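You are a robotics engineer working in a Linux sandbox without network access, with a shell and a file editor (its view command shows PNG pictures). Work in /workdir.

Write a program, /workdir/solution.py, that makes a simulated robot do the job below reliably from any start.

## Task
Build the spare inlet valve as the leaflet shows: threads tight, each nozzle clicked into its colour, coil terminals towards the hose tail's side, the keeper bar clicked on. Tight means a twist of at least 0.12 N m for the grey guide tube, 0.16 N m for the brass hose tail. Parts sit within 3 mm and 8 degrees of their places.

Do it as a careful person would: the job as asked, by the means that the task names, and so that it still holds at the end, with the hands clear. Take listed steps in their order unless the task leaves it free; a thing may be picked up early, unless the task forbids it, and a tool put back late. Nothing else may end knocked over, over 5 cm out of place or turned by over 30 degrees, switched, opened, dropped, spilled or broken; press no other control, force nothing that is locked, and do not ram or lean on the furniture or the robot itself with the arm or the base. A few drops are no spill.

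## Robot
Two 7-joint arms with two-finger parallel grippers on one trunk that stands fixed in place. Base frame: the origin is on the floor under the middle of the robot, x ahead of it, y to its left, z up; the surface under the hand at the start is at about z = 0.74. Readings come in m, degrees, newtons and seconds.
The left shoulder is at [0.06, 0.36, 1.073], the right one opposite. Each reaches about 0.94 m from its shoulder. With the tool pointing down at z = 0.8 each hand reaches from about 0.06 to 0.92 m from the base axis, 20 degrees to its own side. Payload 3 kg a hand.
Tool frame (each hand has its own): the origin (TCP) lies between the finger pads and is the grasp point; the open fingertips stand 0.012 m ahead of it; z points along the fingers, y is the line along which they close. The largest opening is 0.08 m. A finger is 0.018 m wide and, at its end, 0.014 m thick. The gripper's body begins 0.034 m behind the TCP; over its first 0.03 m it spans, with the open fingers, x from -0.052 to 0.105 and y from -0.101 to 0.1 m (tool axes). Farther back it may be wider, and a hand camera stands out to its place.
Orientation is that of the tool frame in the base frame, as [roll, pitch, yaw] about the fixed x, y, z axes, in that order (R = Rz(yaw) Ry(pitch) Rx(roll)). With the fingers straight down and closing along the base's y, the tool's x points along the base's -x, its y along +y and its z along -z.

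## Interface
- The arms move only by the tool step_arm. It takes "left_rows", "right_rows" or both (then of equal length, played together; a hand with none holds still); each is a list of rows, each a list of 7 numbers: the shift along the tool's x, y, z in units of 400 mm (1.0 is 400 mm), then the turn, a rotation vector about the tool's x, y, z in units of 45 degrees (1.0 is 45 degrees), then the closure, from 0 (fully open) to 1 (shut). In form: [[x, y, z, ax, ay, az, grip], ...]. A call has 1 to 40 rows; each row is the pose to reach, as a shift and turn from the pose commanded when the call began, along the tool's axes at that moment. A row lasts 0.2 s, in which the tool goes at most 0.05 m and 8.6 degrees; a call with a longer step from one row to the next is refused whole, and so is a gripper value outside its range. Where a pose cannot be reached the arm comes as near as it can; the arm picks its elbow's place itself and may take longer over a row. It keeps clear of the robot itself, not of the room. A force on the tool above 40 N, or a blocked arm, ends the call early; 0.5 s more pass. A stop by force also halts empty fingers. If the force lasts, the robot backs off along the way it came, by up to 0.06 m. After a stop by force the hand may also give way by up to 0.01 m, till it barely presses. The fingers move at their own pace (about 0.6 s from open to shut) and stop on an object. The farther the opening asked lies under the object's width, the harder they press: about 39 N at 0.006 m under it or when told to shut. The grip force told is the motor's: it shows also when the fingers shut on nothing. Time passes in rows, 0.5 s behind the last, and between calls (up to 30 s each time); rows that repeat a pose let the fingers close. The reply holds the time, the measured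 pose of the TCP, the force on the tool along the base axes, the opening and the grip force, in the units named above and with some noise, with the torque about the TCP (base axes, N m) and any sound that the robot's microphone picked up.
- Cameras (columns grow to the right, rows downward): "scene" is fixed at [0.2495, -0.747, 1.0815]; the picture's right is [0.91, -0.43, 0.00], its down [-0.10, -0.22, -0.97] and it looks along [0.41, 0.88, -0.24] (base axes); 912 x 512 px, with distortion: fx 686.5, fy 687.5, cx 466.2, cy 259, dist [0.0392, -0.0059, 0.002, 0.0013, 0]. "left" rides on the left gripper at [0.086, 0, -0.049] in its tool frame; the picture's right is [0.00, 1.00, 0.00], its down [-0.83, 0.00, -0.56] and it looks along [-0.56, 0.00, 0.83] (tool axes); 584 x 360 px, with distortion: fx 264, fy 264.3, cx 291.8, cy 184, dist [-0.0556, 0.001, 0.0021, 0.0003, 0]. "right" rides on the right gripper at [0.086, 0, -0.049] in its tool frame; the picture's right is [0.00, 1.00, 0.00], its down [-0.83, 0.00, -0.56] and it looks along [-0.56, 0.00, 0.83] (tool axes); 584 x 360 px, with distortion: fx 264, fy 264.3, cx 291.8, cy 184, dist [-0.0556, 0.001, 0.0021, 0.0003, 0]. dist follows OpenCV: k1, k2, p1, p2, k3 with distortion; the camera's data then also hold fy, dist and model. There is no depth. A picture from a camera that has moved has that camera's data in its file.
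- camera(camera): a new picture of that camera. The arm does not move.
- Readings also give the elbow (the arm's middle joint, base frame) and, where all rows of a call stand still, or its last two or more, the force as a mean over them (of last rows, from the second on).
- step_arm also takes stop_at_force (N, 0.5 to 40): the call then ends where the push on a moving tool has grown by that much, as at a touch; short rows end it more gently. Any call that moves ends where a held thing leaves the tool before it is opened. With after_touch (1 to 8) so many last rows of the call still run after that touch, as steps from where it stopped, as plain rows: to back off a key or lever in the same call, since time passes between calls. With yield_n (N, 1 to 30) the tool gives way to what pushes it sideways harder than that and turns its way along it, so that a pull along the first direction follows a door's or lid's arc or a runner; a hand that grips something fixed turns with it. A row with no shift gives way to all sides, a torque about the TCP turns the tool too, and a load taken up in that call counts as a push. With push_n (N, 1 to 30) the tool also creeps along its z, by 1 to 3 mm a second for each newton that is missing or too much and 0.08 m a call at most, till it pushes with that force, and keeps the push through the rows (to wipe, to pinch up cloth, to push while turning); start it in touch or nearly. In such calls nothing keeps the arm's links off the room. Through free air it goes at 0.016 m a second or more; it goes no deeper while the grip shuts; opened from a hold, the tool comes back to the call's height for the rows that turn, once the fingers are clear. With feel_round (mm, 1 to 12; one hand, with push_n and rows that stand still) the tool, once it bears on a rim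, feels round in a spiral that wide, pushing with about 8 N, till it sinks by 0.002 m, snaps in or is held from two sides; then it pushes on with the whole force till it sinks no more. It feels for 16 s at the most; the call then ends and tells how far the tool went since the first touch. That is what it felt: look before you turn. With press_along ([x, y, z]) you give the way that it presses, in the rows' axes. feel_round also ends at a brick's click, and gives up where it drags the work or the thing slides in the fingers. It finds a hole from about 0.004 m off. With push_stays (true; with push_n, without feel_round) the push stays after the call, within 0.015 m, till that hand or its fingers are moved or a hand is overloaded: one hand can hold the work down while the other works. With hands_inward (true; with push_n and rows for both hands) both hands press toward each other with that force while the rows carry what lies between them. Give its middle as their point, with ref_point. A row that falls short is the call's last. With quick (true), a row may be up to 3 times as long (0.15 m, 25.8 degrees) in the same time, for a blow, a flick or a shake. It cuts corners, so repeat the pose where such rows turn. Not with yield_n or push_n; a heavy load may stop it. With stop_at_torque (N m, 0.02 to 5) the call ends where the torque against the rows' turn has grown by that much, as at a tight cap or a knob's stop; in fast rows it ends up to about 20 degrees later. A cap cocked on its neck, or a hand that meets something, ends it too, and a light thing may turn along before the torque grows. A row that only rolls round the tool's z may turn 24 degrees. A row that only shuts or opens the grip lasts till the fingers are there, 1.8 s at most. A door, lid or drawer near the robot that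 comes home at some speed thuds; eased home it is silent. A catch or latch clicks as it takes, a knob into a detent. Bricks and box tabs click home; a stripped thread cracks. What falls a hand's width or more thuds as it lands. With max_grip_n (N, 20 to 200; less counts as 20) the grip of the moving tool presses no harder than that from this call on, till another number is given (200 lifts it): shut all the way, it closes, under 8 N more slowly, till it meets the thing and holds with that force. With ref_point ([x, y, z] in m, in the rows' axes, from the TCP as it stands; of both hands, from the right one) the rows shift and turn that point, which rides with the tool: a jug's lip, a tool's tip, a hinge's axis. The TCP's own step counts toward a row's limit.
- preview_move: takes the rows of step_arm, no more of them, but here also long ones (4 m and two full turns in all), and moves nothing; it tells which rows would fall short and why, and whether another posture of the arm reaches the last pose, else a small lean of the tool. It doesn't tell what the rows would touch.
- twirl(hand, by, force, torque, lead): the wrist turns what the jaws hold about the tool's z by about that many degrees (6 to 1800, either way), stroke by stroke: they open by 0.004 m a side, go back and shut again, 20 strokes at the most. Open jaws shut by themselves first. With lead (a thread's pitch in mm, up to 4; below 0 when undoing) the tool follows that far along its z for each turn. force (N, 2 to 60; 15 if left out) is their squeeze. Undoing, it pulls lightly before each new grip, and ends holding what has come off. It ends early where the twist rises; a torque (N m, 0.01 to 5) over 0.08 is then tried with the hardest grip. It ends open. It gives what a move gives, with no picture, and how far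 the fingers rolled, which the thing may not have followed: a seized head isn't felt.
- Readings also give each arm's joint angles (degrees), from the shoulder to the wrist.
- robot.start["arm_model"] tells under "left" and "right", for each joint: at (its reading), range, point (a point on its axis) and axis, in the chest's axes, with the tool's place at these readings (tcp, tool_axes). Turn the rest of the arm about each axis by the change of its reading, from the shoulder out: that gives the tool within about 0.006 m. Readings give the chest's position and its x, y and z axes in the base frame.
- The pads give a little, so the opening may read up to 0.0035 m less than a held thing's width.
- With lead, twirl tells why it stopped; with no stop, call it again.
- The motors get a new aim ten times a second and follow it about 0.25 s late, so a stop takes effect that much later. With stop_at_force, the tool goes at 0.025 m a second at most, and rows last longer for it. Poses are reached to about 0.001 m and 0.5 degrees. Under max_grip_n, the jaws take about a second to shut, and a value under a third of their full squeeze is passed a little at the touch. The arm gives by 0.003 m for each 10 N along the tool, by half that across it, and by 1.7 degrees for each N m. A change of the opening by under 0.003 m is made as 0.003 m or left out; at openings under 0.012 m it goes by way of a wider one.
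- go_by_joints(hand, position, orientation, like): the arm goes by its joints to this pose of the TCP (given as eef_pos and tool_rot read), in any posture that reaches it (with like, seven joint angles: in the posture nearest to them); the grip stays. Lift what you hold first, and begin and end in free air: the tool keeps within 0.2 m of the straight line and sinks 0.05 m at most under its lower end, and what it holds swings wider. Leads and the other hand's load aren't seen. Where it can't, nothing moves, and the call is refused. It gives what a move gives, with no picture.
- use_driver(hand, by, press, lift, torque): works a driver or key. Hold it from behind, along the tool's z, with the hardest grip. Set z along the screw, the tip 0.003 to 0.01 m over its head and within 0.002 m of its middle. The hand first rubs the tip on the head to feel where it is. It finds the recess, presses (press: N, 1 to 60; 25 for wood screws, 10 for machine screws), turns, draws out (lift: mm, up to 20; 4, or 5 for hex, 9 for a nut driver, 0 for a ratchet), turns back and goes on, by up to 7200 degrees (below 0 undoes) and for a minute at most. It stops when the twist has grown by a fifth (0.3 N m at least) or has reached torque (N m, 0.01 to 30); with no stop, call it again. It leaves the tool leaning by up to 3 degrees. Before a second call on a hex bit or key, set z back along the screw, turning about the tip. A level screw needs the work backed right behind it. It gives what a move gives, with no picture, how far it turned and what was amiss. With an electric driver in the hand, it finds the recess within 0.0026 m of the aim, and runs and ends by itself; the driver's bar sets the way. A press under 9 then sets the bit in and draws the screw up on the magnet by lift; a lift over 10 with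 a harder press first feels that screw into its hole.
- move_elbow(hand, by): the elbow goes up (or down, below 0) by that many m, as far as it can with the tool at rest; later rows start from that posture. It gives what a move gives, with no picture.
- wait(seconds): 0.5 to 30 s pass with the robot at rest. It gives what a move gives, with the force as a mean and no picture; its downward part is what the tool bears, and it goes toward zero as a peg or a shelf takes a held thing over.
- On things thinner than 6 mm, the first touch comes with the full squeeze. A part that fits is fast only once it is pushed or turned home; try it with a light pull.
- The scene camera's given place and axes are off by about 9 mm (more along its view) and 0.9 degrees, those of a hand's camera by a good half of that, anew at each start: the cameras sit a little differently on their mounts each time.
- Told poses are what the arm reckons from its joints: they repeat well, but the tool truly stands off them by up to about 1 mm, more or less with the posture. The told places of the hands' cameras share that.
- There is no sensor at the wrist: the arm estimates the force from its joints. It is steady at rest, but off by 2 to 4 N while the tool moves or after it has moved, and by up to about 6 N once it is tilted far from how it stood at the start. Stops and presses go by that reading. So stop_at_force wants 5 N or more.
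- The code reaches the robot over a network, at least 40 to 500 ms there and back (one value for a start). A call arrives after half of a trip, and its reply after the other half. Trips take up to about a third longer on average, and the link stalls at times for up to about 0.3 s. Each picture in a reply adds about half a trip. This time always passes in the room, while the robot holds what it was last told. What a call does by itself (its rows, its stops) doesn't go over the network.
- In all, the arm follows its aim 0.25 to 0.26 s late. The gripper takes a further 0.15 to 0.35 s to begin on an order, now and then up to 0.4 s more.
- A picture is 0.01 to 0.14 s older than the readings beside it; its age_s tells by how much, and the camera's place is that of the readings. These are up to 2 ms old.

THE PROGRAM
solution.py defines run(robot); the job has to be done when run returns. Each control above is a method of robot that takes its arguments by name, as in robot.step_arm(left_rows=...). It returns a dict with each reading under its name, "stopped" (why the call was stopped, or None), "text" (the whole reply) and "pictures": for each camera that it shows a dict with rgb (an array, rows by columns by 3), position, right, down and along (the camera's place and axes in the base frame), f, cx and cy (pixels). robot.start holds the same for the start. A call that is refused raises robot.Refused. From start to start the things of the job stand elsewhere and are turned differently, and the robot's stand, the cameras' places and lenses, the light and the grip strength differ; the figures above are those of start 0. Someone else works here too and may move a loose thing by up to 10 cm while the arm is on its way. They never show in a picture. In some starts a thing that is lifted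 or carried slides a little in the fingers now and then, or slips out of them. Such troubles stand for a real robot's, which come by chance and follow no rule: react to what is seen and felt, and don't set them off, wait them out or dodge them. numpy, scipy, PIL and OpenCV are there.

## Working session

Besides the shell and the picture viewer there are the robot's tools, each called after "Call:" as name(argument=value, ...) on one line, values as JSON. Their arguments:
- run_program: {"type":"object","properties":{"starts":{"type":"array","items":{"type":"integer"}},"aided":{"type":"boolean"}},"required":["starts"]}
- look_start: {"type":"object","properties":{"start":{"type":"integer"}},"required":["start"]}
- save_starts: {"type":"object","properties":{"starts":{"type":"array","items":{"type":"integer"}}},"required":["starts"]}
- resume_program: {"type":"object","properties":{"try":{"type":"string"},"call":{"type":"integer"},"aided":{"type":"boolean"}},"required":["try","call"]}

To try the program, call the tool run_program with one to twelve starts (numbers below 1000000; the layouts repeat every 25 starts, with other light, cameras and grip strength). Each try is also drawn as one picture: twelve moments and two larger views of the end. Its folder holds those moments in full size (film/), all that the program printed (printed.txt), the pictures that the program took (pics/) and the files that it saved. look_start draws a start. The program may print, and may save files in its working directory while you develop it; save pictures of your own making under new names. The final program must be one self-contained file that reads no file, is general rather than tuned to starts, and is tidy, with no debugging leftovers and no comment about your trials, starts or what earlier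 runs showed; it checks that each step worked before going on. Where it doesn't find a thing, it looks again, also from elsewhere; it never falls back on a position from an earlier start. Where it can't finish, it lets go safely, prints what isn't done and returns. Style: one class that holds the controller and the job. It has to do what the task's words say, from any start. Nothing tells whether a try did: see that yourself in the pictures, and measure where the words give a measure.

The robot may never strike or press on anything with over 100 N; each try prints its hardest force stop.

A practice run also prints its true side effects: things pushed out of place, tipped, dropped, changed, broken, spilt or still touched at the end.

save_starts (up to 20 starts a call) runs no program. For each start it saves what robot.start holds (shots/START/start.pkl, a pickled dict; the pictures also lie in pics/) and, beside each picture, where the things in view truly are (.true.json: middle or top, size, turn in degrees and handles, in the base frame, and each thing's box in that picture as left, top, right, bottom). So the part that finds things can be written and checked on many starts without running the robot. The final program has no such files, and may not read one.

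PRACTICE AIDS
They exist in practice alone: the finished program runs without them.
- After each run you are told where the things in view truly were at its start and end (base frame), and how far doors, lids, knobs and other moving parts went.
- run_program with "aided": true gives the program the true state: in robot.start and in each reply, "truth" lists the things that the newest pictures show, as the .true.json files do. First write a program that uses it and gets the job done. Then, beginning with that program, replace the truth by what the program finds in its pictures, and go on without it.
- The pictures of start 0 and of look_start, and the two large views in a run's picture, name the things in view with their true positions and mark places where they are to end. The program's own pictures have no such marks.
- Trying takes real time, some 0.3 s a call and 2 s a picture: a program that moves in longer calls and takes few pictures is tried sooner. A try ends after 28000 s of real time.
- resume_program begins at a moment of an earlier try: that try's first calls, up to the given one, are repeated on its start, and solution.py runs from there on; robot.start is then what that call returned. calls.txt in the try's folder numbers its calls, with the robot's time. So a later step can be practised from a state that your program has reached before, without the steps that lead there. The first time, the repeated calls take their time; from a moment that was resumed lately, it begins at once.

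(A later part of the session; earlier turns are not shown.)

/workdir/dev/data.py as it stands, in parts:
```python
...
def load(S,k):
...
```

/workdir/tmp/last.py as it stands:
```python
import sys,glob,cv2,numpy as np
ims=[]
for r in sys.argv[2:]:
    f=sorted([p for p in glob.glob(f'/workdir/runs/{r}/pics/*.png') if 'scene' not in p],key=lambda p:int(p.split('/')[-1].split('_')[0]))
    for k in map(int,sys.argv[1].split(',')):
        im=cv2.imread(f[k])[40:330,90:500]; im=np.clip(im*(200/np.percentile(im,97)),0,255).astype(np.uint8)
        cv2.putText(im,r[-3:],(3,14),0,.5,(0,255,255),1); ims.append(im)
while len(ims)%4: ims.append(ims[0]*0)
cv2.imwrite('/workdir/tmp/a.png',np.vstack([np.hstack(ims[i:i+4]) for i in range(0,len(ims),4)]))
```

View /workdir/tmp/a.png

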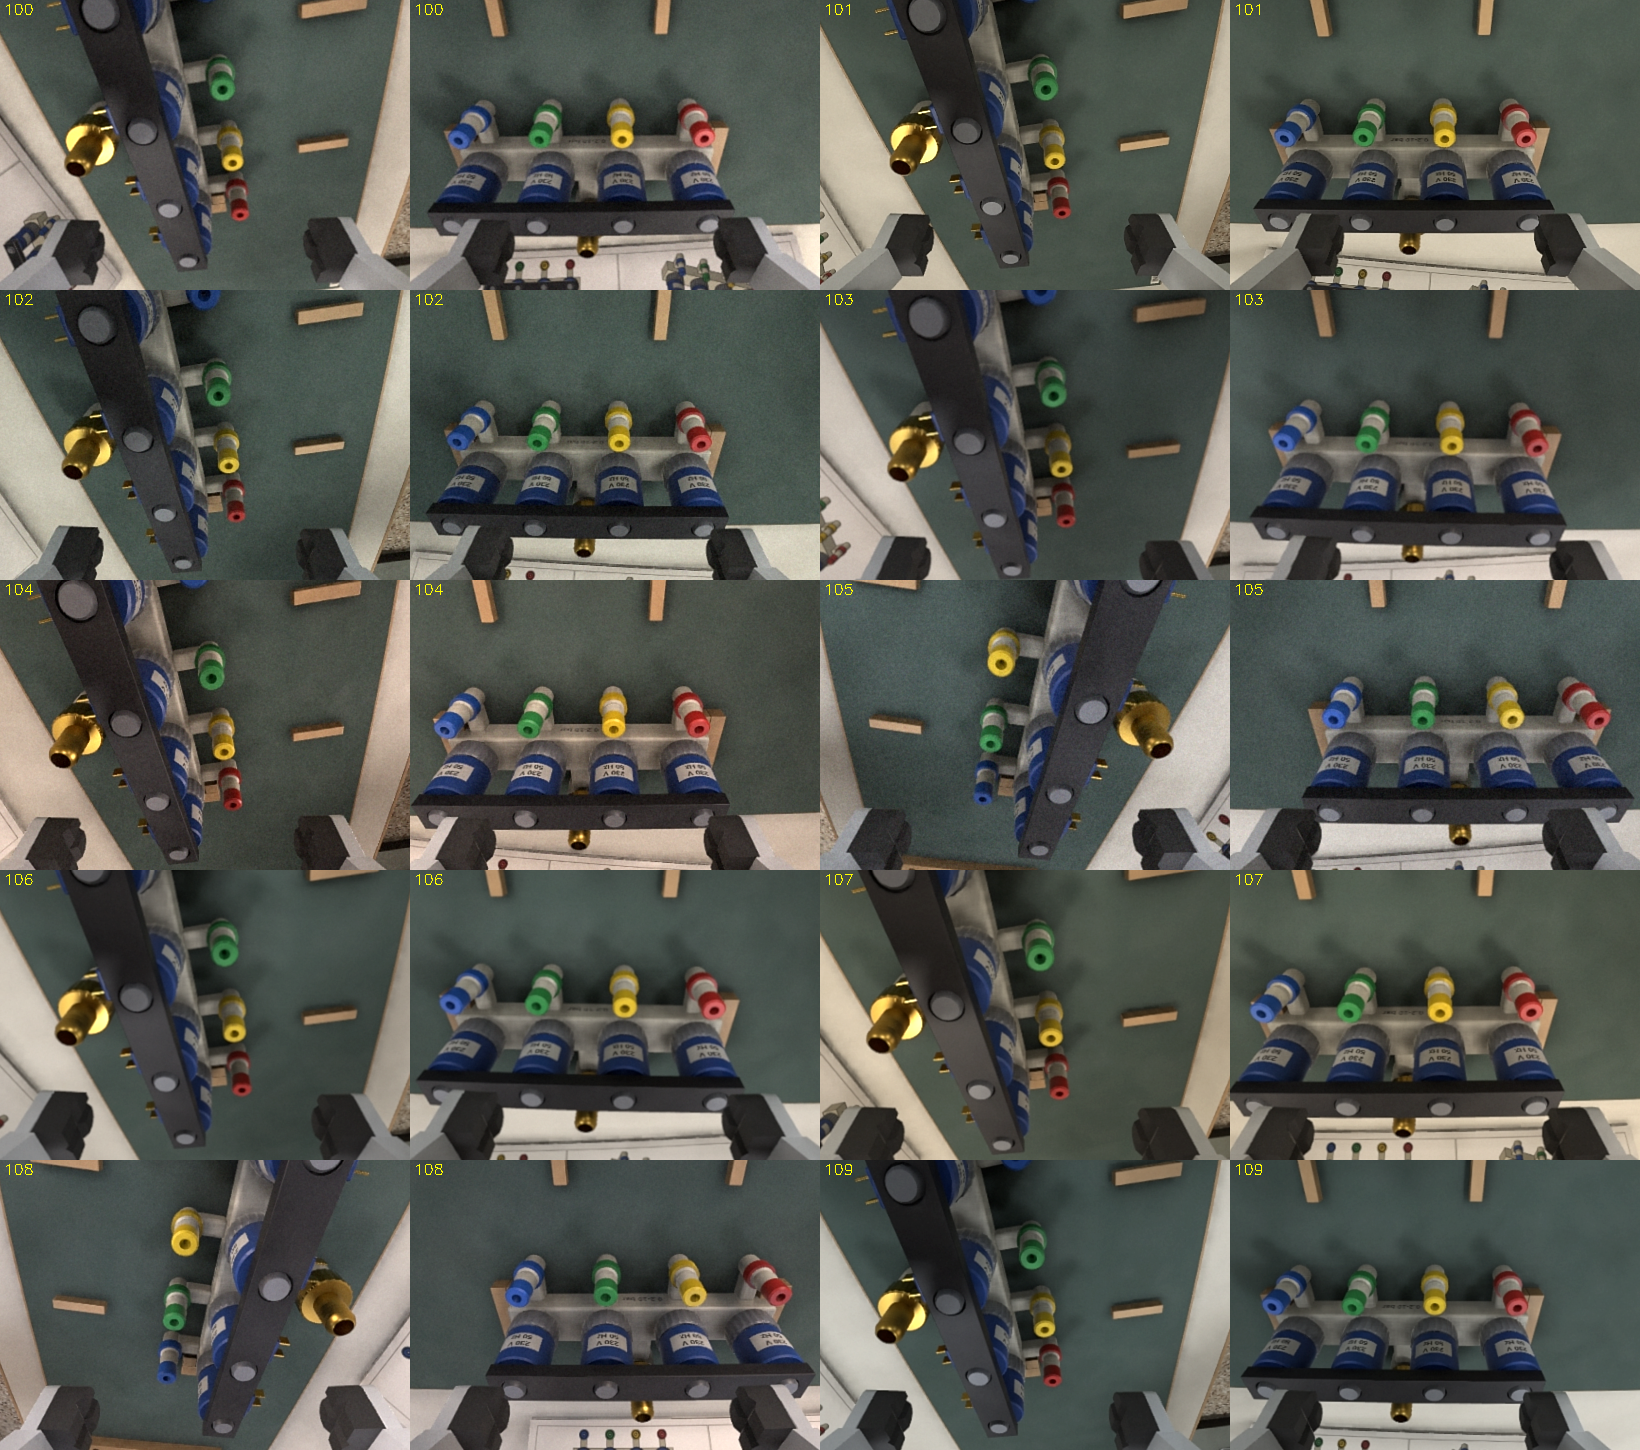

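Call:
run_program(starts=[110,111,112,113,114,115,116,117])

```text
start 110: the program ran to its end; ended at 1462 s after 612 calls; force stops 0; side effects: none; picture: runs/033_start110/film.png
truly, at the start (base frame, m): diaphragm plunger middle [0.466, 0.301, 0.747], turned 103.0 degrees; blue solenoid coil middle [0.5, -0.085, 0.766], turned 164.0 degrees; diaphragm plunger middle [0.699, 0.269, 0.764], turned 53.0 degrees; blue solenoid coil middle [0.461, 0.101, 0.754], turned 90.0 degrees; diaphragm plunger middle [0.757, 0.025, 0.764], turned -22.0 degrees; blue solenoid coil middle [0.617, -0.055, 0.766], turned 164.0 degrees; diaphragm plunger middle [0.758, 0.117, 0.764], turned -6.0 degrees; blue solenoid coil middle [0.731, -0.135, 0.766], turned 29.0 degrees; orange inlet strainer middle [0.645, 0.272, 0.765], turned -27.0 degrees; grey guide tube middle [0.786, 0.237, 0.753], turned 115.0 degrees; red flow nozzle middle [0.603, -0.224, 0.747], turned -49.0 degrees; grey guide tube middle [0.598, 0.345, 0.779], turned -90.0 degrees; yellow flow nozzle middle [0.703, -0.227, 0.747], turned -59.0 degrees; grey guide tube middle [0.658, 0.345, 0.779], turned -90.0 degrees; green flow nozzle middle [0.786, -0.157, 0.747], turned -20.0 degrees; grey guide tube middle [0.726, 0.448, 0.753], turned -163.0 degrees
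truly, at the end (base frame, m): blue solenoid coil middle [0.665, 0.084, 0.805], turned -91.0 degrees; blue solenoid coil middle [0.665, 0.032, 0.805], turned -90.0 degrees; blue solenoid coil middle [0.665, 0.189, 0.805], turned -91.0 degrees; blue solenoid coil middle [0.665, 0.137, 0.805], turned -88.0 degrees; grey guide tube middle [0.658, 0.032, 0.803], turned 164.0 degrees; red flow nozzle middle [0.618, 0.188, 0.787], turned -13.0 degrees; grey guide tube middle [0.658, 0.188, 0.803], turned -150.0 degrees; yellow flow nozzle middle [0.618, 0.136, 0.787], turned 0.0 degrees; grey guide tube middle [0.658, 0.136, 0.803], turned -119.0 degrees; green flow nozzle middle [0.618, 0.084, 0.787], turned 2.0 degrees; grey guide tube middle [0.658, 0.084, 0.803], turned 61.0 degrees; blue flow nozzle middle [0.618, 0.032, 0.786], turned -88.0 degrees; brass hose tail middle [0.71, 0.11, 0.794], turned 155.0 degrees; black keeper bar middle [0.658, 0.11, 0.825], turned -90.0 degrees; inlet valve body middle [0.667, 0.11, 0.769], turned -90.0 degrees
Mishap: the left hand met something on its way to the guide tube.
The valve is built.

start 111: the program ran to its end; ended at 1808 s after 739 calls; force stops 0; side effects: none; picture: runs/033_start111/film.png
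truly, at the start (base frame, m): diaphragm plunger middle [0.792, 0.305, 0.764], turned -28.0 degrees; blue solenoid coil middle [0.659, -0.183, 0.766], turned 53.0 degrees; diaphragm plunger middle [0.858, 0.117, 0.764], turned 32.0 degrees; blue solenoid coil middle [0.599, -0.047, 0.766], turned -178.0 degrees; diaphragm plunger middle [0.785, 0.197, 0.764], turned -14.0 degrees; blue solenoid coil middle [0.76, -0.155, 0.766], turned -90.0 degrees; diaphragm plunger middle [0.838, 0.176, 0.764], turned 25.0 degrees; blue solenoid coil middle [0.867, -0.162, 0.766], turned -66.0 degrees; orange inlet strainer middle [0.71, 0.24, 0.765], turned -139.0 degrees; grey guide tube middle [0.625, 0.193, 0.764], turned 139.0 degrees; red flow nozzle middle [0.877, -0.257, 0.747], turned -43.0 degrees; grey guide tube middle [0.726, 0.324, 0.758], turned 92.0 degrees; yellow flow nozzle middle [0.78, -0.313, 0.747], turned 85.0 degrees; grey guide tube middle [0.758, 0.245, 0.779], turned -90.0 degrees; green flow nozzle middle [0.69, -0.283, 0.758], turned 33.0 degrees; grey guide tube middle [0.874, 0.288, 0.758], turned 140.0 degrees
truly, at the end (base frame, m): blue solenoid coil middle [0.766, -0.068, 0.805], turned -88.0 degrees; blue solenoid coil middle [0.765, -0.015, 0.805], turned -88.0 degrees; blue solenoid coil middle [0.765, 0.036, 0.805], turned -89.0 degrees; blue solenoid coil middle [0.765, 0.088, 0.805], turned -90.0 degrees; grey guide tube middle [0.758, 0.036, 0.803], turned -40.0 degrees; red flow nozzle middle [0.718, 0.088, 0.787], turned -13.0 degrees; grey guide tube middle [0.758, -0.016, 0.803], turned 40.0 degrees; yellow flow nozzle middle [0.718, 0.036, 0.786], turned -14.0 degrees; grey guide tube middle [0.758, 0.088, 0.803], turned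 -150.0 degrees; green flow nozzle middle [0.718, -0.016, 0.786], turned 10.0 degrees; grey guide tube middle [0.758, -0.068, 0.803], turned 14.0 degrees; blue flow nozzle middle [0.718, -0.068, 0.786], turned -17.0 degrees; brass hose tail middle [0.81, 0.01, 0.794], turned 126.0 degrees; black keeper bar middle [0.758, 0.01, 0.825], turned -90.0 degrees
Mishap: the hose tail did not go into its seat.
Mishap: the coil is not where it was.
The valve is built.

start 112: the program ran to its end; ended at 4493 s after 1583 calls; force stops 0; side effects: valve jet1 on the floor; picture: runs/033_start112/film.png
truly, at the start (base frame, m): diaphragm plunger middle [0.533, 0.042, 0.754], turned -60.0 degrees; blue solenoid coil middle [0.617, -0.205, 0.766], turned 169.0 degrees; diaphragm plunger middle [0.743, 0.26, 0.764], turned -134.0 degrees; blue solenoid coil middle [0.703, -0.21, 0.766], turned -1.0 degrees; diaphragm plunger middle [0.845, 0.18, 0.747], turned -96.0 degrees; blue solenoid coil middle [0.761, -0.259, 0.766], turned 92.0 degrees; diaphragm plunger middle [0.733, 0.146, 0.764], turned 43.0 degrees; blue solenoid coil middle [0.788, -0.189, 0.766], turned -34.0 degrees; orange inlet strainer middle [0.7, 0.306, 0.749], turned 179.0 degrees; grey guide tube middle [0.545, 0.147, 0.758], turned -111.0 degrees; red flow nozzle middle [0.732, -0.357, 0.75], turned 47.0 degrees; grey guide tube middle [0.646, 0.27, 0.759], turned 70.0 degrees; yellow flow nozzle middle [0.629, -0.327, 0.758], turned -129.0 degrees; grey guide tube middle [0.708, 0.195, 0.779], turned -90.0 degrees; green flow nozzle middle [0.556, -0.31, 0.758], turned -44.0 degrees; grey guide tube middle [0.856, 0.228, 0.753], turned -16.0 degrees
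truly, at the end (base frame, m): blue solenoid coil middle [0.617, -0.204, 0.766], turned 169.0 degrees; blue solenoid coil middle [0.703, -0.21, 0.766], turned -1.0 degrees; blue solenoid coil middle [0.761, -0.259, 0.766], turned 92.0 degrees; blue solenoid coil middle [0.788, -0.188, 0.766], turned -34.0 degrees; grey guide tube middle [0.708, -0.066, 0.803], turned 104.0 degrees; red flow nozzle middle [0.668, 0.038, 0.786], turned -32.0 degrees; grey guide tube middle [0.708, -0.014, 0.803], turned 52.0 degrees; yellow flow nozzle middle [0.312, 0.169, 0.007], turned -11.0 degrees; grey guide tube middle [0.708, 0.038, 0.803], turned -90.0 degrees; green flow nozzle middle [0.668, -0.066, 0.787], turned 105.0 degrees; grey guide tube middle [0.708, -0.118, 0.803], turned -8.0 degrees; blue flow nozzle middle [0.668, -0.118, 0.786], turned 53.0 degrees; brass hose tail middle [0.76, -0.04, 0.794], turned -173.0 degrees; black keeper bar middle [0.593, -0.04, 0.763], turned -90.0 degrees
Mishap: the green nozzle slipped in the right hand.
Mishap: the yellow nozzle slipped in the right hand.
Mishap: no yellow nozzle was found.
Mishap: no yellow nozzle was found.
Mishap: no yellow nozzle was found.
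Mishap: no yellow nozzle was found.
Mishap: no yellow nozzle was found.
Mishap: no yellow nozzle was found.
Mishap: no yellow nozzle was found.
Mishap: no yellow nozzle was found.
Mishap: no yellow nozzle was found.
Mishap: no yellow nozzle was found.
Mishap: no yellow nozzle was found.
Mishap: no yellow nozzle was found.
Mishap: no yellow nozzle was found.
Mishap: no yellow nozzle was found.
Not done: {'red nozzle': 1, 'yellow nozzle': 1, 'green nozzle': 1, 'blue nozzle': 1, 'coil': 4, 'keeper bar': 1}.

start 113: the program ran to its end; ended at 1575 s after 660 calls; force stops 0; side effects: none; picture: runs/033_start113/film.png
truly, at the start (base frame, m): diaphragm plunger middle [0.505, -0.059, 0.747], turned -84.0 degrees; blue solenoid coil middle [0.564, -0.271, 0.766], turned -122.0 degrees; diaphragm plunger middle [0.7, 0.087, 0.764], turned 131.0 degrees; blue solenoid coil middle [0.691, -0.256, 0.766], turned 10.0 degrees; diaphragm plunger middle [0.837, 0.045, 0.747], turned 104.0 degrees; blue solenoid coil middle [0.753, -0.309, 0.766], turned -176.0 degrees; diaphragm plunger middle [0.753, 0.095, 0.764], turned 44.0 degrees; blue solenoid coil middle [0.77, -0.255, 0.766], turned -90.0 degrees; orange inlet strainer middle [0.823, 0.139, 0.754], turned 81.0 degrees; grey guide tube middle [0.846, 0.005, 0.753], turned -9.0 degrees; red flow nozzle middle [0.85, -0.401, 0.747], turned 50.0 degrees; grey guide tube middle [0.648, 0.145, 0.779], turned -90.0 degrees; yellow flow nozzle middle [0.797, -0.35, 0.758], turned -160.0 degrees; grey guide tube middle [0.707, 0.189, 0.764], turned 125.0 degrees; green flow nozzle middle [0.515, -0.353, 0.747], turned -139.0 degrees; grey guide tube middle [0.768, 0.145, 0.779], turned -90.0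 degrees
truly, at the end (base frame, m): blue solenoid coil middle [0.714, -0.064, 0.805], turned -90.0 degrees; blue solenoid coil middle [0.714, -0.169, 0.805], turned -89.0 degrees; blue solenoid coil middle [0.714, -0.012, 0.805], turned -90.0 degrees; blue solenoid coil middle [0.715, -0.116, 0.805], turned -90.0 degrees; grey guide tube middle [0.708, -0.168, 0.803], turned 180.0 degrees; red flow nozzle middle [0.668, -0.012, 0.787], turned 61.0 degrees; grey guide tube middle [0.708, -0.012, 0.803], turned -45.0 degrees; yellow flow nozzle middle [0.668, -0.064, 0.787], turned -15.0 degrees; grey guide tube middle [0.708, -0.116, 0.803], turned 31.0 degrees; green flow nozzle middle [0.668, -0.116, 0.786], turned 103.0 degrees; grey guide tube middle [0.708, -0.064, 0.803], turned -90.0 degrees; blue flow nozzle middle [0.668, -0.168, 0.787], turned 70.0 degrees; brass hose tail middle [0.76, -0.09, 0.794], turned -9.0 degrees; black keeper bar middle [0.708, -0.09, 0.825], turned -90.0 degrees
Mishap: the keeper bar did not go into its seat.
The valve is built.

start 114: the program ran to its end; ended at 1505 s after 662 calls; force stops 0; side effects: none; picture: runs/033_start114/film.png
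truly, at the start (base frame, m): diaphragm plunger middle [0.466, -0.118, 0.747], turned 96.0 degrees; blue solenoid coil middle [0.594, -0.236, 0.766], turned -114.0 degrees; diaphragm plunger middle [0.538, 0.12, 0.764], turned 179.0 degrees; blue solenoid coil middle [0.676, -0.201, 0.766], turned -51.0 degrees; diaphragm plunger middle [0.497, -0.009, 0.764], turned 26.0 degrees; blue solenoid coil middle [0.765, -0.273, 0.766], turned -94.0 degrees; diaphragm plunger middle [0.76, 0.04, 0.764], turned -163.0 degrees; blue solenoid coil middle [0.758, -0.202, 0.766], turned -61.0 degrees; orange inlet strainer middle [0.566, 0.081, 0.765], turned 127.0 degrees; grey guide tube middle [0.535, 0.173, 0.764], turned 26.0 degrees; red flow nozzle middle [0.617, -0.344, 0.758], turned 158.0 degrees; grey guide tube middle [0.595, 0.209, 0.764], turned -144.0 degrees; yellow flow nozzle middle [0.643, -0.387, 0.747], turned -113.0 degrees; grey guide tube middle [0.658, 0.195, 0.779], turned -90.0 degrees; green flow nozzle middle [0.681, -0.398, 0.747], turned -95.0 degrees; grey guide tube middle [0.634, 0.309, 0.753], turned -151.0 degrees
truly, at the end (base frame, m): blue solenoid coil middle [0.665, -0.014, 0.805], turned -91.0 degrees; blue solenoid coil middle [0.665, -0.118, 0.805], turned -89.0 degrees; blue solenoid coil middle [0.665, 0.038, 0.805], turned -90.0 degrees; blue solenoid coil middle [0.665, -0.066, 0.805], turned -91.0 degrees; grey guide tube middle [0.658, -0.066, 0.803], turned -15.0 degrees; red flow nozzle middle [0.619, 0.038, 0.786], turned -26.0 degrees; grey guide tube middle [0.658, -0.014, 0.803], turned 45.0 degrees; yellow flow nozzle middle [0.618, -0.014, 0.786], turned -1.0 degrees; grey guide tube middle [0.658, 0.038, 0.803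], turned -90.0 degrees; green flow nozzle middle [0.618, -0.066, 0.787], turned -1.0 degrees; grey guide tube middle [0.658, -0.118, 0.803], turned 89.0 degrees; blue flow nozzle middle [0.618, -0.118, 0.787], turned 13.0 degrees; brass hose tail middle [0.71, -0.04, 0.794], turned 178.0 degrees; black keeper bar middle [0.658, -0.04, 0.825], turned -90.0 degrees
The valve is built.

start 115: the program ran to its end; ended at 1742 s after 705 calls; force stops 0; side effects: none; picture: runs/033_start115/film.png
truly, at the start (base frame, m): diaphragm plunger middle [0.614, 0.089, 0.764], turned -152.0 degrees; blue solenoid coil middle [0.729, -0.237, 0.766], turned 13.0 degrees; diaphragm plunger middle [0.563, 0.034, 0.764], turned -110.0 degrees; blue solenoid coil middle [0.463, -0.323, 0.754], turned 93.0 degrees; diaphragm plunger middle [0.647, -0.259, 0.764], turned -100.0 degrees; blue solenoid coil middle [0.708, -0.311, 0.766], turned -77.0 degrees; diaphragm plunger middle [0.788, 0.028, 0.747], turned -131.0 degrees; blue solenoid coil middle [0.49, -0.07, 0.766], turned 44.0 degrees; orange inlet strainer middle [0.75, -0.032, 0.765], turned 51.0 degrees; grey guide tube middle [0.721, 0.119, 0.764], turned 84.0 degrees; red flow nozzle middle [0.629, -0.422, 0.747], turned 82.0 degrees; grey guide tube middle [0.598, 0.145, 0.779], turned -90.0 degrees; yellow flow nozzle middle [0.759, -0.371, 0.758], turned 132.0 degrees; grey guide tube middle [0.612, 0.204, 0.764], turned 135.0 degrees; green flow nozzle middle [0.725, -0.411, 0.747], turned -12.0 degrees; grey guide tube middle [0.741, 0.16, 0.764], turned -76.0 degrees
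truly, at the end (base frame, m): blue solenoid coil middle [0.665, -0.064, 0.805], turned -91.0 degrees; blue solenoid coil middle [0.665, -0.168, 0.805], turned -89.0 degrees; blue solenoid coil middle [0.664, -0.012, 0.805], turned -89.0 degrees; blue solenoid coil middle [0.664, -0.116, 0.805], turned -90.0 degrees; grey guide tube middle [0.658, -0.116, 0.803], turned 40.0 degrees; red flow nozzle middle [0.618, -0.012, 0.786], turned 120.0 degrees; grey guide tube middle [0.658, -0.012, 0.803], turned -45.0 degrees; yellow flow nozzle middle [0.618, -0.064, 0.787], turned -11.0 degrees; grey guide tube middle [0.658, -0.064, 0.803], turned -15.0 degrees; green flow nozzle middle [0.618, -0.116, 0.786], turned 15.0 degrees; grey guide tube middle [0.658, -0.168, 0.803], turned 3.0 degrees; blue flow nozzle middle [0.618, -0.168, 0.786], turned -17.0 degrees; brass hose tail middle [0.71, -0.09, 0.794], turned 133.0 degrees; black keeper bar middle [0.658, -0.09, 0.825], turned -90.0 degrees
Mishap: the red nozzle is not where it was.
The valve is built.

start 116: the program ran to its end; ended at 1894 s after 693 calls; force stops 0; side effects: none; picture: runs/033_start116/film.png
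truly, at the start (base frame, m): diaphragm plunger middle [0.568, 0.042, 0.747], turned -111.0 degrees; blue solenoid coil middle [0.676, -0.093, 0.766], turned 82.0 degrees; diaphragm plunger middle [0.605, -0.017, 0.764], turned 163.0 degrees; blue solenoid coil middle [0.851, -0.096, 0.766], turned 18.0 degrees; diaphragm plunger middle [0.645, 0.197, 0.764], turned -65.0 degrees; blue solenoid coil middle [0.75, -0.079, 0.766], turned 9.0 degrees; diaphragm plunger middle [0.646, 0.303, 0.764], turned 35.0 degrees; blue solenoid coil middle [0.837, -0.191, 0.766], turned 95.0 degrees; orange inlet strainer middle [0.822, 0.212, 0.765], turned 150.0 degrees; grey guide tube middle [0.596, 0.264, 0.757], turned -119.0 degrees; red flow nozzle middle [0.71, -0.258, 0.747], turned -67.0 degrees; grey guide tube middle [0.698, 0.295, 0.779], turned -90.0 degrees; yellow flow nozzle middle [0.645, -0.268, 0.747], turned 117.0 degrees; grey guide tube middle [0.758, 0.295, 0.779], turned -90.0 degrees; green flow nozzle middle [0.841, -0.265, 0.747], turned -74.0 degrees; grey guide tube middle [0.85, 0.34, 0.764], turned 63.0 degrees
truly, at the end (base frame, m): blue solenoid coil middle [0.765, 0.138, 0.805], turned -91.0 degrees; blue solenoid coil middle [0.765, -0.018, 0.805], turned -92.0 degrees; blue solenoid coil middle [0.765, 0.086, 0.805], turned -87.0 degrees; blue solenoid coil middle [0.765, 0.035, 0.805], turned -87.0 degrees; grey guide tube middle [0.758, 0.034, 0.803], turned 28.0 degrees; red flow nozzle middle [0.719, 0.138, 0.787], turned -53.0 degrees; grey guide tube middle [0.758, 0.086, 0.803], turned -105.0 degrees; yellow flow nozzle middle [0.718, 0.086, 0.786], turned -16.0 degrees; grey guide tube middle [0.758, 0.138, 0.803], turned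 -91.0 degrees; green flow nozzle middle [0.718, 0.034, 0.786], turned 14.0 degrees; grey guide tube middle [0.758, -0.018, 0.803], turned 42.0 degrees; blue flow nozzle middle [0.718, -0.018, 0.787], turned 29.0 degrees; brass hose tail middle [0.81, 0.06, 0.794], turned 97.0 degrees; black keeper bar middle [0.758, 0.06, 0.825], turned -90.0 degrees
Mishap: the coil slipped in the right hand.
The valve is built.

start 117: the program ran to its end; ended at 1710 s after 609 calls; force stops 0; side effects: none; picture: runs/033_start117/film.png
truly, at the start (base frame, m): diaphragm plunger middle [0.735, 0.244, 0.764], turned 43.0 degrees; blue solenoid coil middle [0.532, -0.115, 0.763], turned -58.0 degrees; diaphragm plunger middle [0.678, -0.077, 0.764], turned 167.0 degrees; blue solenoid coil middle [0.534, 0.079, 0.763], turned -51.0 degrees; diaphragm plunger middle [0.811, 0.186, 0.764], turned -179.0 degrees; blue solenoid coil middle [0.701, -0.129, 0.766], turned 94.0 degrees; diaphragm plunger middle [0.665, 0.399, 0.747], turned -180.0 degrees; blue solenoid coil middle [0.612, -0.087, 0.766], turned 143.0 degrees; orange inlet strainer middle [0.512, 0.233, 0.749], turned 84.0 degrees; grey guide tube middle [0.588, 0.295, 0.779], turned -90.0 degrees; red flow nozzle middle [0.76, -0.231, 0.758], turned -119.0 degrees; grey guide tube middle [0.648, 0.295, 0.779], turned -90.0 degrees; yellow flow nozzle middle [0.604, -0.275, 0.747], turned -167.0 degrees; grey guide tube middle [0.708, 0.295, 0.779], turned -90.0 degrees; green flow nozzle middle [0.79, -0.274, 0.747], turned 16.0 degrees; grey guide tube middle [0.829, 0.336, 0.758], turned 48.0 degrees
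truly, at the end (base frame, m): blue solenoid coil middle [0.715, 0.034, 0.805], turned -91.0 degrees; blue solenoid coil middle [0.714, -0.018, 0.805], turned -89.0 degrees; grey guide tube middle [0.708, -0.018, 0.803], turned -164.0 degrees
Mishap: the plunger is not where it was.
The valve is built.
```

```bash
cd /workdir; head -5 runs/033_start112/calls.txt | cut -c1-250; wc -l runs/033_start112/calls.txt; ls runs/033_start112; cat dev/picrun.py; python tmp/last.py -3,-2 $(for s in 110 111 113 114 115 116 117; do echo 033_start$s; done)
```

```text
1 1.8 s step_arm
2 1.9 s camera
3 2.2 s camera
4 4.4 s step_arm
5 4.5 s camera
1583 runs/033_start112/calls.txt
calls.txt
film
film.png
pics
printed.txt
solution.py
"rebuilds views from a run's pics folder (runs of the final program have no rec/)"
from rec import *
import json
np.set_printoptions(precision=1,suppress=True,linewidth=200)
NOM=np.eye(4); NOM[:3,3]=86,0,-49
def pic(f):
    d=json.load(open(f[:-3]+'json')); d['rgb']=cv2.imread(f)[...,::-1].copy(); return d
def files(run): return [f for f in sorted(glob.glob(rdir(run)+'/pics/*.png'),key=lambda f:int(f.split('/')[-1].split('_')[0])) if not f.split('/')[-1].startswith('000')]
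def fake(run):
    b=S.ValveBuilder.__new__(S.ValveBuilder); b.cameras={}; b.parts=[]; b.held=dict.fromkeys(S.SIDE); b.misses=[]
    for h in S.SIDE:
        c=S.camera_pose(pic(rdir(run)+f'/pics/000_{h}.png')); told=NOM.copy()
        told[:3,:3]=builder('027_start79',0).cameras[h].told[:3,:3]
        b.cameras[h]=S.Record(told=told,mount=told.copy(),white=None)
    vs=[pview(b,f) for f in files(run)[:14]]
    b.board=S.calibrate_on_mat(vs[:8],S.rough_board(vs[:8],751)); b.leaflet=S.find_leaflet(vs[:8],b.board); B=[]
    for h in ('right','left'):
        own=[v for v in vs if v.hand==h]; B.append(S.calibrate_on_body(own[3:7],b.board)[0])
    b.board=b.body=S.nudged(B[0],S.offset(*B)/2); return b
def pview(b,f,opening=80):
    h=f[:-4].split('_')[-1]; p=pic(f); tool=S.camera_pose(p)@S.inv(b.cameras[h].told)
    b.tool=lambda hand:tool.copy(); b.width=lambda hand:opening
    b.robot=S.Record(camera=lambda camera:{'pictures':{h:p}}); return b.look(h)
def furnish(b,bar=False):
    b.parts=[S.Record(kind=k,pose=b.body@S.shift(x,y,z),seat=1) for ks,x,ys,z in (([S.TAIL],52,[0],23.3),([S.TUBE]*4,0,S.ROW,24.3),(S.NOZZLES,-40,S.ROW,25.5),([S.COIL]*4,0,S.ROW,39.3))+(([S.BAR],0,[0],69.5),)*bar for k,y in zip(ks,ys)]
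```

View /workdir/tmp/a.png

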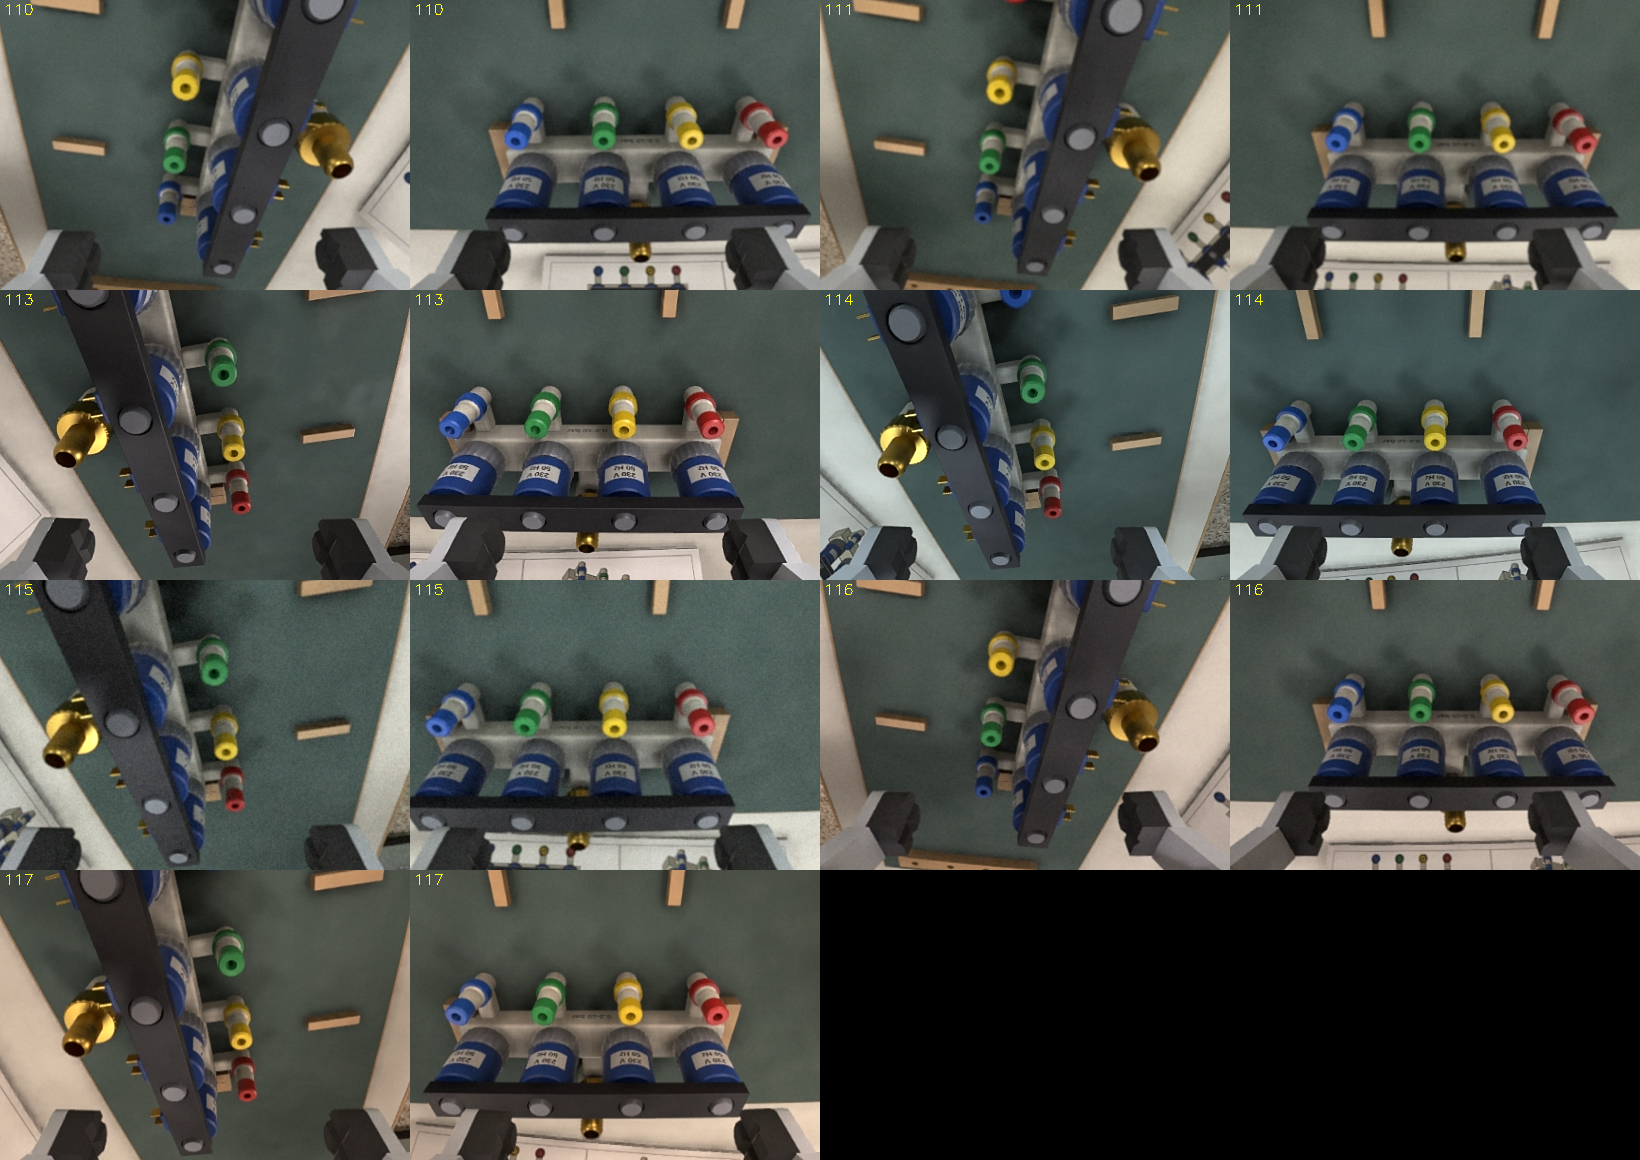

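```bash
cd /workdir; sed -n 401,545p dev/p3.py
```

```text
    def best_route(self, holds, poses, price, seat=None):
        """The cheapest of some holds on a part, together with one of the poses to set it in."""
        best = Record(cost=np.inf)
        points = self.obstacles(poses[0][:3, 3], holds[0].part) if holds else None
        for hold in holds:
            if price + hold.cost < best.cost:
                cost, pose = self.setting(hold, poses, points)
                if price + hold.cost + cost < best.cost:
                    best = Record(cost=price + hold.cost + cost, hold=hold, pose=pose, seat=seat)
        return best

    def takes(self, pick):
        """The holds by which the other hand can take a part over by its top, cheapest first."""
        kind, hand, holds = pick.part.kind, OTHER[pick.hand], []
        giver = carry(pick.grasp, np.vstack([skin_of(fingers(pick.width + 4)), HAND_SKIN]))
        first = turn(Z, bearing(pick.grasp[:3, 1]) + 90)
        for grasp in grasps([kind.top], LEANS[:-2], first @ SPINS[np.r_[-6:7]])[0]:
            width, middle, _ = bite(kind, grasp)
            if (abs(middle) < 0.6 and gap_to(giver, HAND, grasp) > 6 and fits_part(kind, grasp, width)
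                    and gap_to(giver, fingers(width + 10), grasp) > 1.9):
                meeting = shift(self.board[0, 3] - 90, 0, self.board[2, 3] + 70)
                meeting = meeting @ meeting_attitude(pick.hand, pick.grasp, grasp)
                cost = (pick.cost + strain(pick.hand, meeting @ pick.grasp) + strain(hand, meeting @ grasp)
                        + slant(grasp) / 8 + angle(grasp[:3, 1], -pick.grasp[:3, 1]) / 30)
                holds.append(Record(hand=hand, part=pick.part, grasp=grasp, width=width, slack=10, drag=0,
                                    rough=False, cost=cost, giver=pick))
        return sorted(holds, key=lambda hold: hold.cost)

    def meeting(self, take):
        """The pose for a part, low and well within the table, in which one hand passes it to the other."""
        pick = take.giver
        giving = [pick.grasp @ shift(z=-back) for back in (0, RETREAT / 2, RETREAT)]
        taking = [take.grasp @ pose for pose in [np.eye(4), shift(z=-28), *PEEKS]]
        skin = np.vstack([take.part.kind.skin[::3]] + [carry(tool, gripper_skin(pick.width + 8)) for tool in giving]
                         + [carry(tool, gripper_skin(take.width + 20)) for tool in taking], dtype=np.float32)[::2]
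        attitude = meeting_attitude(pick.hand, pick.grasp, take.grasp)
        poses = np.array([self.board @ shift(x, y) @ turn(X, tip) @ attitude for x in range(-120, 81, 20)
                          for y in range(-210, 211, 30) for tip in (-15, 0, 15)])
        poses[:, 2, 3] += lifts(self.heights(12), poses, skin)
        costs = risk(self.board, poses[:, :3, 3]) + norm(poses[:, :3, 3] - self.aim[pick.hand][:3, 3], axis=1) / 20
        for hand, tools in ((pick.hand, giving), (take.hand, taking)):
            costs += 10 * sum(strain(hand, poses @ tool) for tool in tools)
        return poses[costs.argmin()]

    def route(self, part, seat):
        """The best hold on a part with the pose to bring it to: its seat, or else a better place. Or None."""
        upright = tilt_of(part.pose) < 45
        holds = self.picks(part)
        if not upright:
            holds = sorted((hold for pick in holds[:4] for hold in self.takes(pick)), key=lambda hold: hold.cost)
        routes, price = [Record(cost=np.inf)], 12 + 20 * part.moves if part.moves <= PATIENCE else np.inf
        if seat and (upright or part.kind is not COIL):
            routes.append(self.best_route(holds, self.seat_poses(seat), 0, seat))
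        if part.kind not in NOZZLES and part.kind is not BAR:
            routes.append(self.best_route(holds, self.spare_poses(part, True), price if upright else 6))
        if min(route.cost for route in routes) > 16:
            routes.append(self.best_route(self.picks(part, rough=True), self.spare_poses(part, upright), price))
        return min(routes, key=lambda route: route.cost)

    # ------------------------------------------------------------ handling

    def close_on(self, hold):
        self.grip(hold.hand, 0)
        width = self.width(hold.hand)
        if not max(3, 0 if hold.rough else hold.width - 4) < width < hold.width + 2.5:
            raise RuntimeError(f"the {hold.hand} hand missed the {hold.part.kind.name}")
        self.held[hold.hand], hold.width = hold, width

    def let_go(self, hand):
        hold, self.held[hand] = self.held[hand], None
        self.grip(hand, min(self.width(hand) + (hold.part.kind.release if hold else 8), 80))

    def leave(self, hand):
        """Lets go, and lifts the fingers clear of the part's neighbours before they open any wider."""
        self.let_go(hand)
        self.move(hand, shift(z=16) @ self.aim[hand], pace=8)

    def reach_for(self, hold, pose):
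        """Goes from near by to a grasp on a part in a pose, and closes the fingers."""
        goal = pose @ hold.grasp @ shift(y=hold.drag)
        self.opening[hold.hand] = hold.width + hold.slack
        self.move(hold.hand, goal @ shift(z=-28), pace=15)
        if all(self.feel(hold.hand, goal, force=8, pace=4) > 2.5 for _ in range(2)):
            raise RuntimeError(f"the {hold.hand} hand met something on its way to the {hold.part.kind.name}")
        self.close_on(hold)

    def hand_over(self, take):
        pick, kind = take.giver, take.part.kind
        self.travel(pick.hand, self.meeting(take) @ pick.grasp)
        pose = self.tool(pick.hand) @ inv(pick.grasp)
        self.opening[take.hand] = take.width + take.slack + 10
        self.travel(take.hand, pose @ take.grasp @ PEEKS[2])
        views = []
        for peek in PEEKS[:2]:
            self.move(take.hand, pose @ take.grasp @ peek, pace=30)
            views.append(self.look(take.hand))
        jaws = fingers(self.width(pick.hand)), self.tool(pick.hand)
        found, share = locate(kind, pose, views, [jaws], [range(-6, 7, 3), range(-3, 10, 3), range(-30, 31, 10)],
                              [2, 1, 2, 4, 8, 4], jaws[1])
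        if DBG: print("handover", pose[:3, 3], offset(inv(jaws[1]) @ pose, inv(jaws[1]) @ found), share, locate.support)
        if share < 0.35:
            raise RuntimeError(f"the {kind.name} was not seen in the {pick.hand} hand")
        pick.grasp = inv(found) @ jaws[1]
        if angle(found[:3, 2], pose[:3, 2]) > 20:
            raise RuntimeError(f"the {kind.name} has swung in the {pick.hand} hand")
        self.reach_for(take, found)
        self.let_go(pick.hand)
        self.move(pick.hand, self.aim[pick.hand] @ shift(z=-RETREAT), pace=18)
        self.park(pick.hand)

    def set_down(self, hand, pose):
        hold = self.held[hand]
        self.travel(hand, shift(z=12) @ pose @ hold.grasp)
        self.feel(hand, shift(z=-5) @ pose @ hold.grasp)
        hold.part.pose = pose
        hold.part.moves += 1
        self.leave(hand)

    def foot(self, hand):
        """How high the held part's foot is in the valve."""
        return (inv(self.body) @ self.tool(hand) @ inv(self.held[hand].grasp))[2, 3]

    def touch(self, hand, seat):
        """Lowers the held part till it bears on something. Returns how far above its first rest in the seat that is."""
        for _ in range(4):
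            before = self.foot(hand)
            self.feel(hand, shift(z=seat.home - 6 - before) @ self.aim[hand])
            if self.foot(hand) < seat.rest + 2.2 or self.foot(hand) > before - 1:
                break
        return self.foot(hand) - seat.rest

    def enter(self, hand, seat):
        """Lowers the held part into its seat, feeling for that if it bears on a rim. Returns whether it went in."""
        start = self.tool(hand)
        levels, down = [self.touch(hand, seat)], list(start[:3, :3].T @ -Z)
        while levels[-1] > 2.2 and len(levels) < 4 and (len(levels) == 1 or levels[-2] - levels[-1] > 2):
            self.play({hand: [self.aim[hand]] * 3}, push_n=8, feel_round=4, press_along=down)
            if norm(offset(start, self.tool(hand))[:2]) > STRAY:
                return False
            levels.append(self.touch(hand, seat))
        if DBG: print("foot", np.array(levels), offset(start, self.tool(hand))[:2])
        return seat.home - seat.rest - 4.5 < levels[-1] < (12 if levels[0] - levels[-1] > 3.5 else 4.5)

    def press(self, hand, seat):
        """Presses down harder and harder, holding the line, till the catch is heard or the part goes no deeper."""
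```

```bash
cd /workdir; cat > tmp/l.py <<'E'
import sys,glob,json,re,numpy as np
run=sys.argv[1]; a,b=int(sys.argv[2]),int(sys.argv[3])
calls=[l.split() for l in open(f'/workdir/runs/{run}/calls.txt')]
fs=sorted([p for p in glob.glob(f'/workdir/runs/{run}/pics/*.json') if not p.split('/')[-1].startswith('000')],key=lambda p:int(p.split('/')[-1].split('_')[0]))
cams=[c for c in calls if c[3]=='camera']
print(len(fs),len(cams))
for f,c in zip(fs,cams):
    if a<=int(c[0])<=b:
        d=json.load(open(f)); print(c[0],c[1],f.split('/')[-1][:-5],np.round(np.array(d['position'])*1000),np.round(d['along'],2))
E
python tmp/l.py 033_start112 440 640 | cut -c1-90
```

```text
579 579
441 1072.0 490_left [581. 203. 870.] [ 0.28 -0.49 -0.83]
443 1075.8 492_left [522. 130. 852.] [ 0.56 -0.01 -0.83]
450 1093.2 499_right [566.  -8. 832.] [-0.    0.98 -0.17]
452 1094.9 501_right [647.  -7. 832.] [-0.    0.98 -0.17]
465 1128.3 515_right [ 667. -125.  929.] [ 0.1   0.55 -0.83]
467 1132.3 517_right [576. -20. 929.] [ 0.56  0.   -0.83]
469 1135.8 519_right [640.  54. 929.] [ 0.28 -0.49 -0.83]
471 1139.4 521_left [ 451.  233. 1039.] [ 0.56  0.03 -0.83]
472 1139.7 522_right [ 450. -235. 1039.] [ 0.56 -0.03 -0.83]
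474 1142.0 524_left [ 651.  273. 1019.] [ 0.56  0.03 -0.83]
475 1142.2 525_right [ 650. -274. 1019.] [ 0.56 -0.03 -0.83]
477 1145.9 527_left [ 672.  503. 1018.] [ 0.03 -0.56 -0.83]
478 1146.1 528_right [ 672. -504. 1020.] [ 0.03  0.56 -0.83]
480 1148.8 530_left [672. 233. 999.] [ 0.03 -0.56 -0.83]
481 1149.1 531_right [ 673. -234. 1000.] [ 0.03  0.56 -0.83]
484 1186.8 535_left [594. 181. 869.] [-0.14 -0.54 -0.83]
486 1190.8 537_left [672. 110. 852.] [-0.56 -0.06 -0.83]
493 1208.6 544_right [568.  -8. 831.] [ 0.    0.99 -0.17]
495 1210.3 546_right [647.  -8. 831.] [ 0.    0.99 -0.17]
520 1258.3 572_right [ 603. -339.  858.] [ 0.4  -0.39 -0.83]
522 1262.4 574_right [ 699. -314.  849.] [-0.19 -0.45 -0.87]
529 1282.2 581_left [ 669. -107.  839.] [-0.01 -0.97 -0.25]
531 1283.9 583_left [ 590. -107.  839.] [-0.01 -0.97 -0.25]
556 1332.3 609_right [ 547. -351.  870.] [ 0.54  0.14 -0.83]
558 1336.4 611_right [ 634. -388.  878.] [-0.01  0.27 -0.96]
568 1369.2 621_right [ 668. -125.  929.] [ 0.1   0.55 -0.83]
570 1373.2 623_right [577. -21. 929.] [ 0.56  0.   -0.83]
572 1376.5 625_right [639.  54. 929.] [ 0.28 -0.49 -0.83]
574 1380.3 627_left [ 452.  212. 1039.] [ 0.56 -0.06 -0.83]
575 1380.6 628_right [ 451. -213. 1040.] [ 0.56  0.05 -0.83]
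577 1382.9 631_left [ 652.  253. 1019.] [ 0.56 -0.06 -0.83]
578 1383.1 632_right [ 652. -253. 1019.] [ 0.56  0.05 -0.83]
580 1386.8 634_left [ 685.  469. 1019.] [-0.05 -0.56 -0.83]
581 1387.2 635_right [ 686. -470. 1020.] [-0.05  0.56 -0.83]
583 1389.9 637_left [687. 199. 998.] [-0.06 -0.56 -0.83]
584 1390.2 638_right [ 686. -201. 1000.] [-0.05  0.56 -0.83]
587 1428.4 641_left [684. 328. 969.] [ 0.56  0.   -0.83]
589 1431.9 643_left [771. 148. 969.] [ 0.19  0.53 -0.83]
591 1434.7 645_left [565. 233. 968.] [ 0.36  0.43 -0.83]
593 1437.6 647_left [610.  69. 969.] [ 0.53  0.19 -0.83]
595 1440.6 649_left [439. 119. 969.] [ 0.53 -0.19 -0.82]
598 1448.5 652_right [ 684. -331.  970.] [ 0.56  0.   -0.83]
600 1452.0 654_right [ 770. -150.  970.] [ 0.19 -0.53 -0.83]
602 1454.8 657_right [ 563. -234.  969.] [ 0.36 -0.43 -0.83]
604 1457.9 659_right [608. -71. 969.] [ 0.53 -0.19 -0.82]
606 1460.8 661_right [ 438. -120.  970.] [ 0.53  0.19 -0.82]
610 1500.3 665_left [748. 523. 949.] [ 0.28 -0.48 -0.83]
612 1503.2 667_left [505. 514. 949.] [ 0.36 -0.43 -0.83]
614 1507.2 669_left [426. 286. 950.] [ 0.49  0.28 -0.83]
616 1513.2 671_left [635. 285. 950.] [-0.36 -0.43 -0.83]
618 1516.7 673_left [741. 249. 949.] [ 0.19 -0.53 -0.83]
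620 1519.4 675_left [549. 120. 939.] [ 0.4  -0.4  -0.83]
622 1522.8 677_left [695. 283. 939.] [-0.1  -0.55 -0.83]
625 1530.3 680_right [ 746. -525.  950.] [ 0.29  0.49 -0.83]
627 1533.3 683_right [ 504. -517.  950.] [ 0.36  0.43 -0.83]
629 1537.2 685_right [ 425. -288.  950.] [ 0.49 -0.28 -0.83]
631 1543.0 687_right [ 634. -286.  950.] [-0.36  0.43 -0.83]
633 1546.5 689_right [ 740. -251.  949.] [ 0.19  0.53 -0.83]
635 1549.4 691_right [ 549. -121.  940.] [ 0.4   0.4  -0.83]
637 1552.7 693_right [ 695. -285.  939.] [-0.1   0.55 -0.83]
```

```bash
cd /workdir; sed -n '450,466p;556,570p' runs/033_start112/calls.txt | tr '\n' '|'; cat > tmp/m.py <<'E'
import sys,cv2,numpy as np
run=sys.argv[1]; cols=int(sys.argv[2]); ims=[]
for n in sys.argv[3:]:
    im=cv2.imread(f'/workdir/runs/{run}/pics/{n}.png'); im=np.clip(im*(220/np.percentile(im,97)),0,255).astype(np.uint8); cv2.putText(im,n,(3,14),0,.5,(0,255,255),1); ims.append(im)
while len(ims)%cols: ims.append(ims[0]*0)
cv2.imwrite('/workdir/tmp/a.png',np.vstack([np.hstack(ims[i:i+cols]) for i in range(0,len(ims),cols)]))
E
python tmp/m.py 033_start112 3 499_right 501_right 517_right 609_right 611_right 621_right 623_right 628_right 635_right; ls runs/033_start112/film
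```

```text
450 1093.2 s camera|451 1094.7 s step_arm|452 1094.9 s camera|453 1099.5 s step_arm|454 1101.6 s step_arm|455 1102.8 s step_arm|456 1104.1 s step_arm|457 1105.7 s step_arm|458 1110.0 s step_arm|459 1112.0 s go_by_joints|460 1114.2 s step_arm|461 1115.8 s step_arm|462 1118.0 s step_arm|463 1123.0 s step_arm|464 1128.2 s step_arm|465 1128.3 s camera|466 1132.2 s step_arm|556 1332.3 s camera|557 1336.3 s step_arm|558 1336.4 s camera|559 1347.6 s step_arm|560 1348.7 s step_arm|561 1350.9 s step_arm|562 1352.2 s step_arm|563 1356.3 s step_arm|564 1357.5 s step_arm|565 1359.8 s step_arm|566 1363.5 s step_arm|567 1369.1 s step_arm|568 1369.2 s camera|569 1373.0 s step_arm|570 1373.2 s camera|00_0s.png
01_122s.png
02_206s.png
03_409s.png
04_639s.png
05_1100s.png
06_1381s.png
07_1911s.png
08_2403s.png
09_3325s.png
10_3893s.png
11_4493s.png
```

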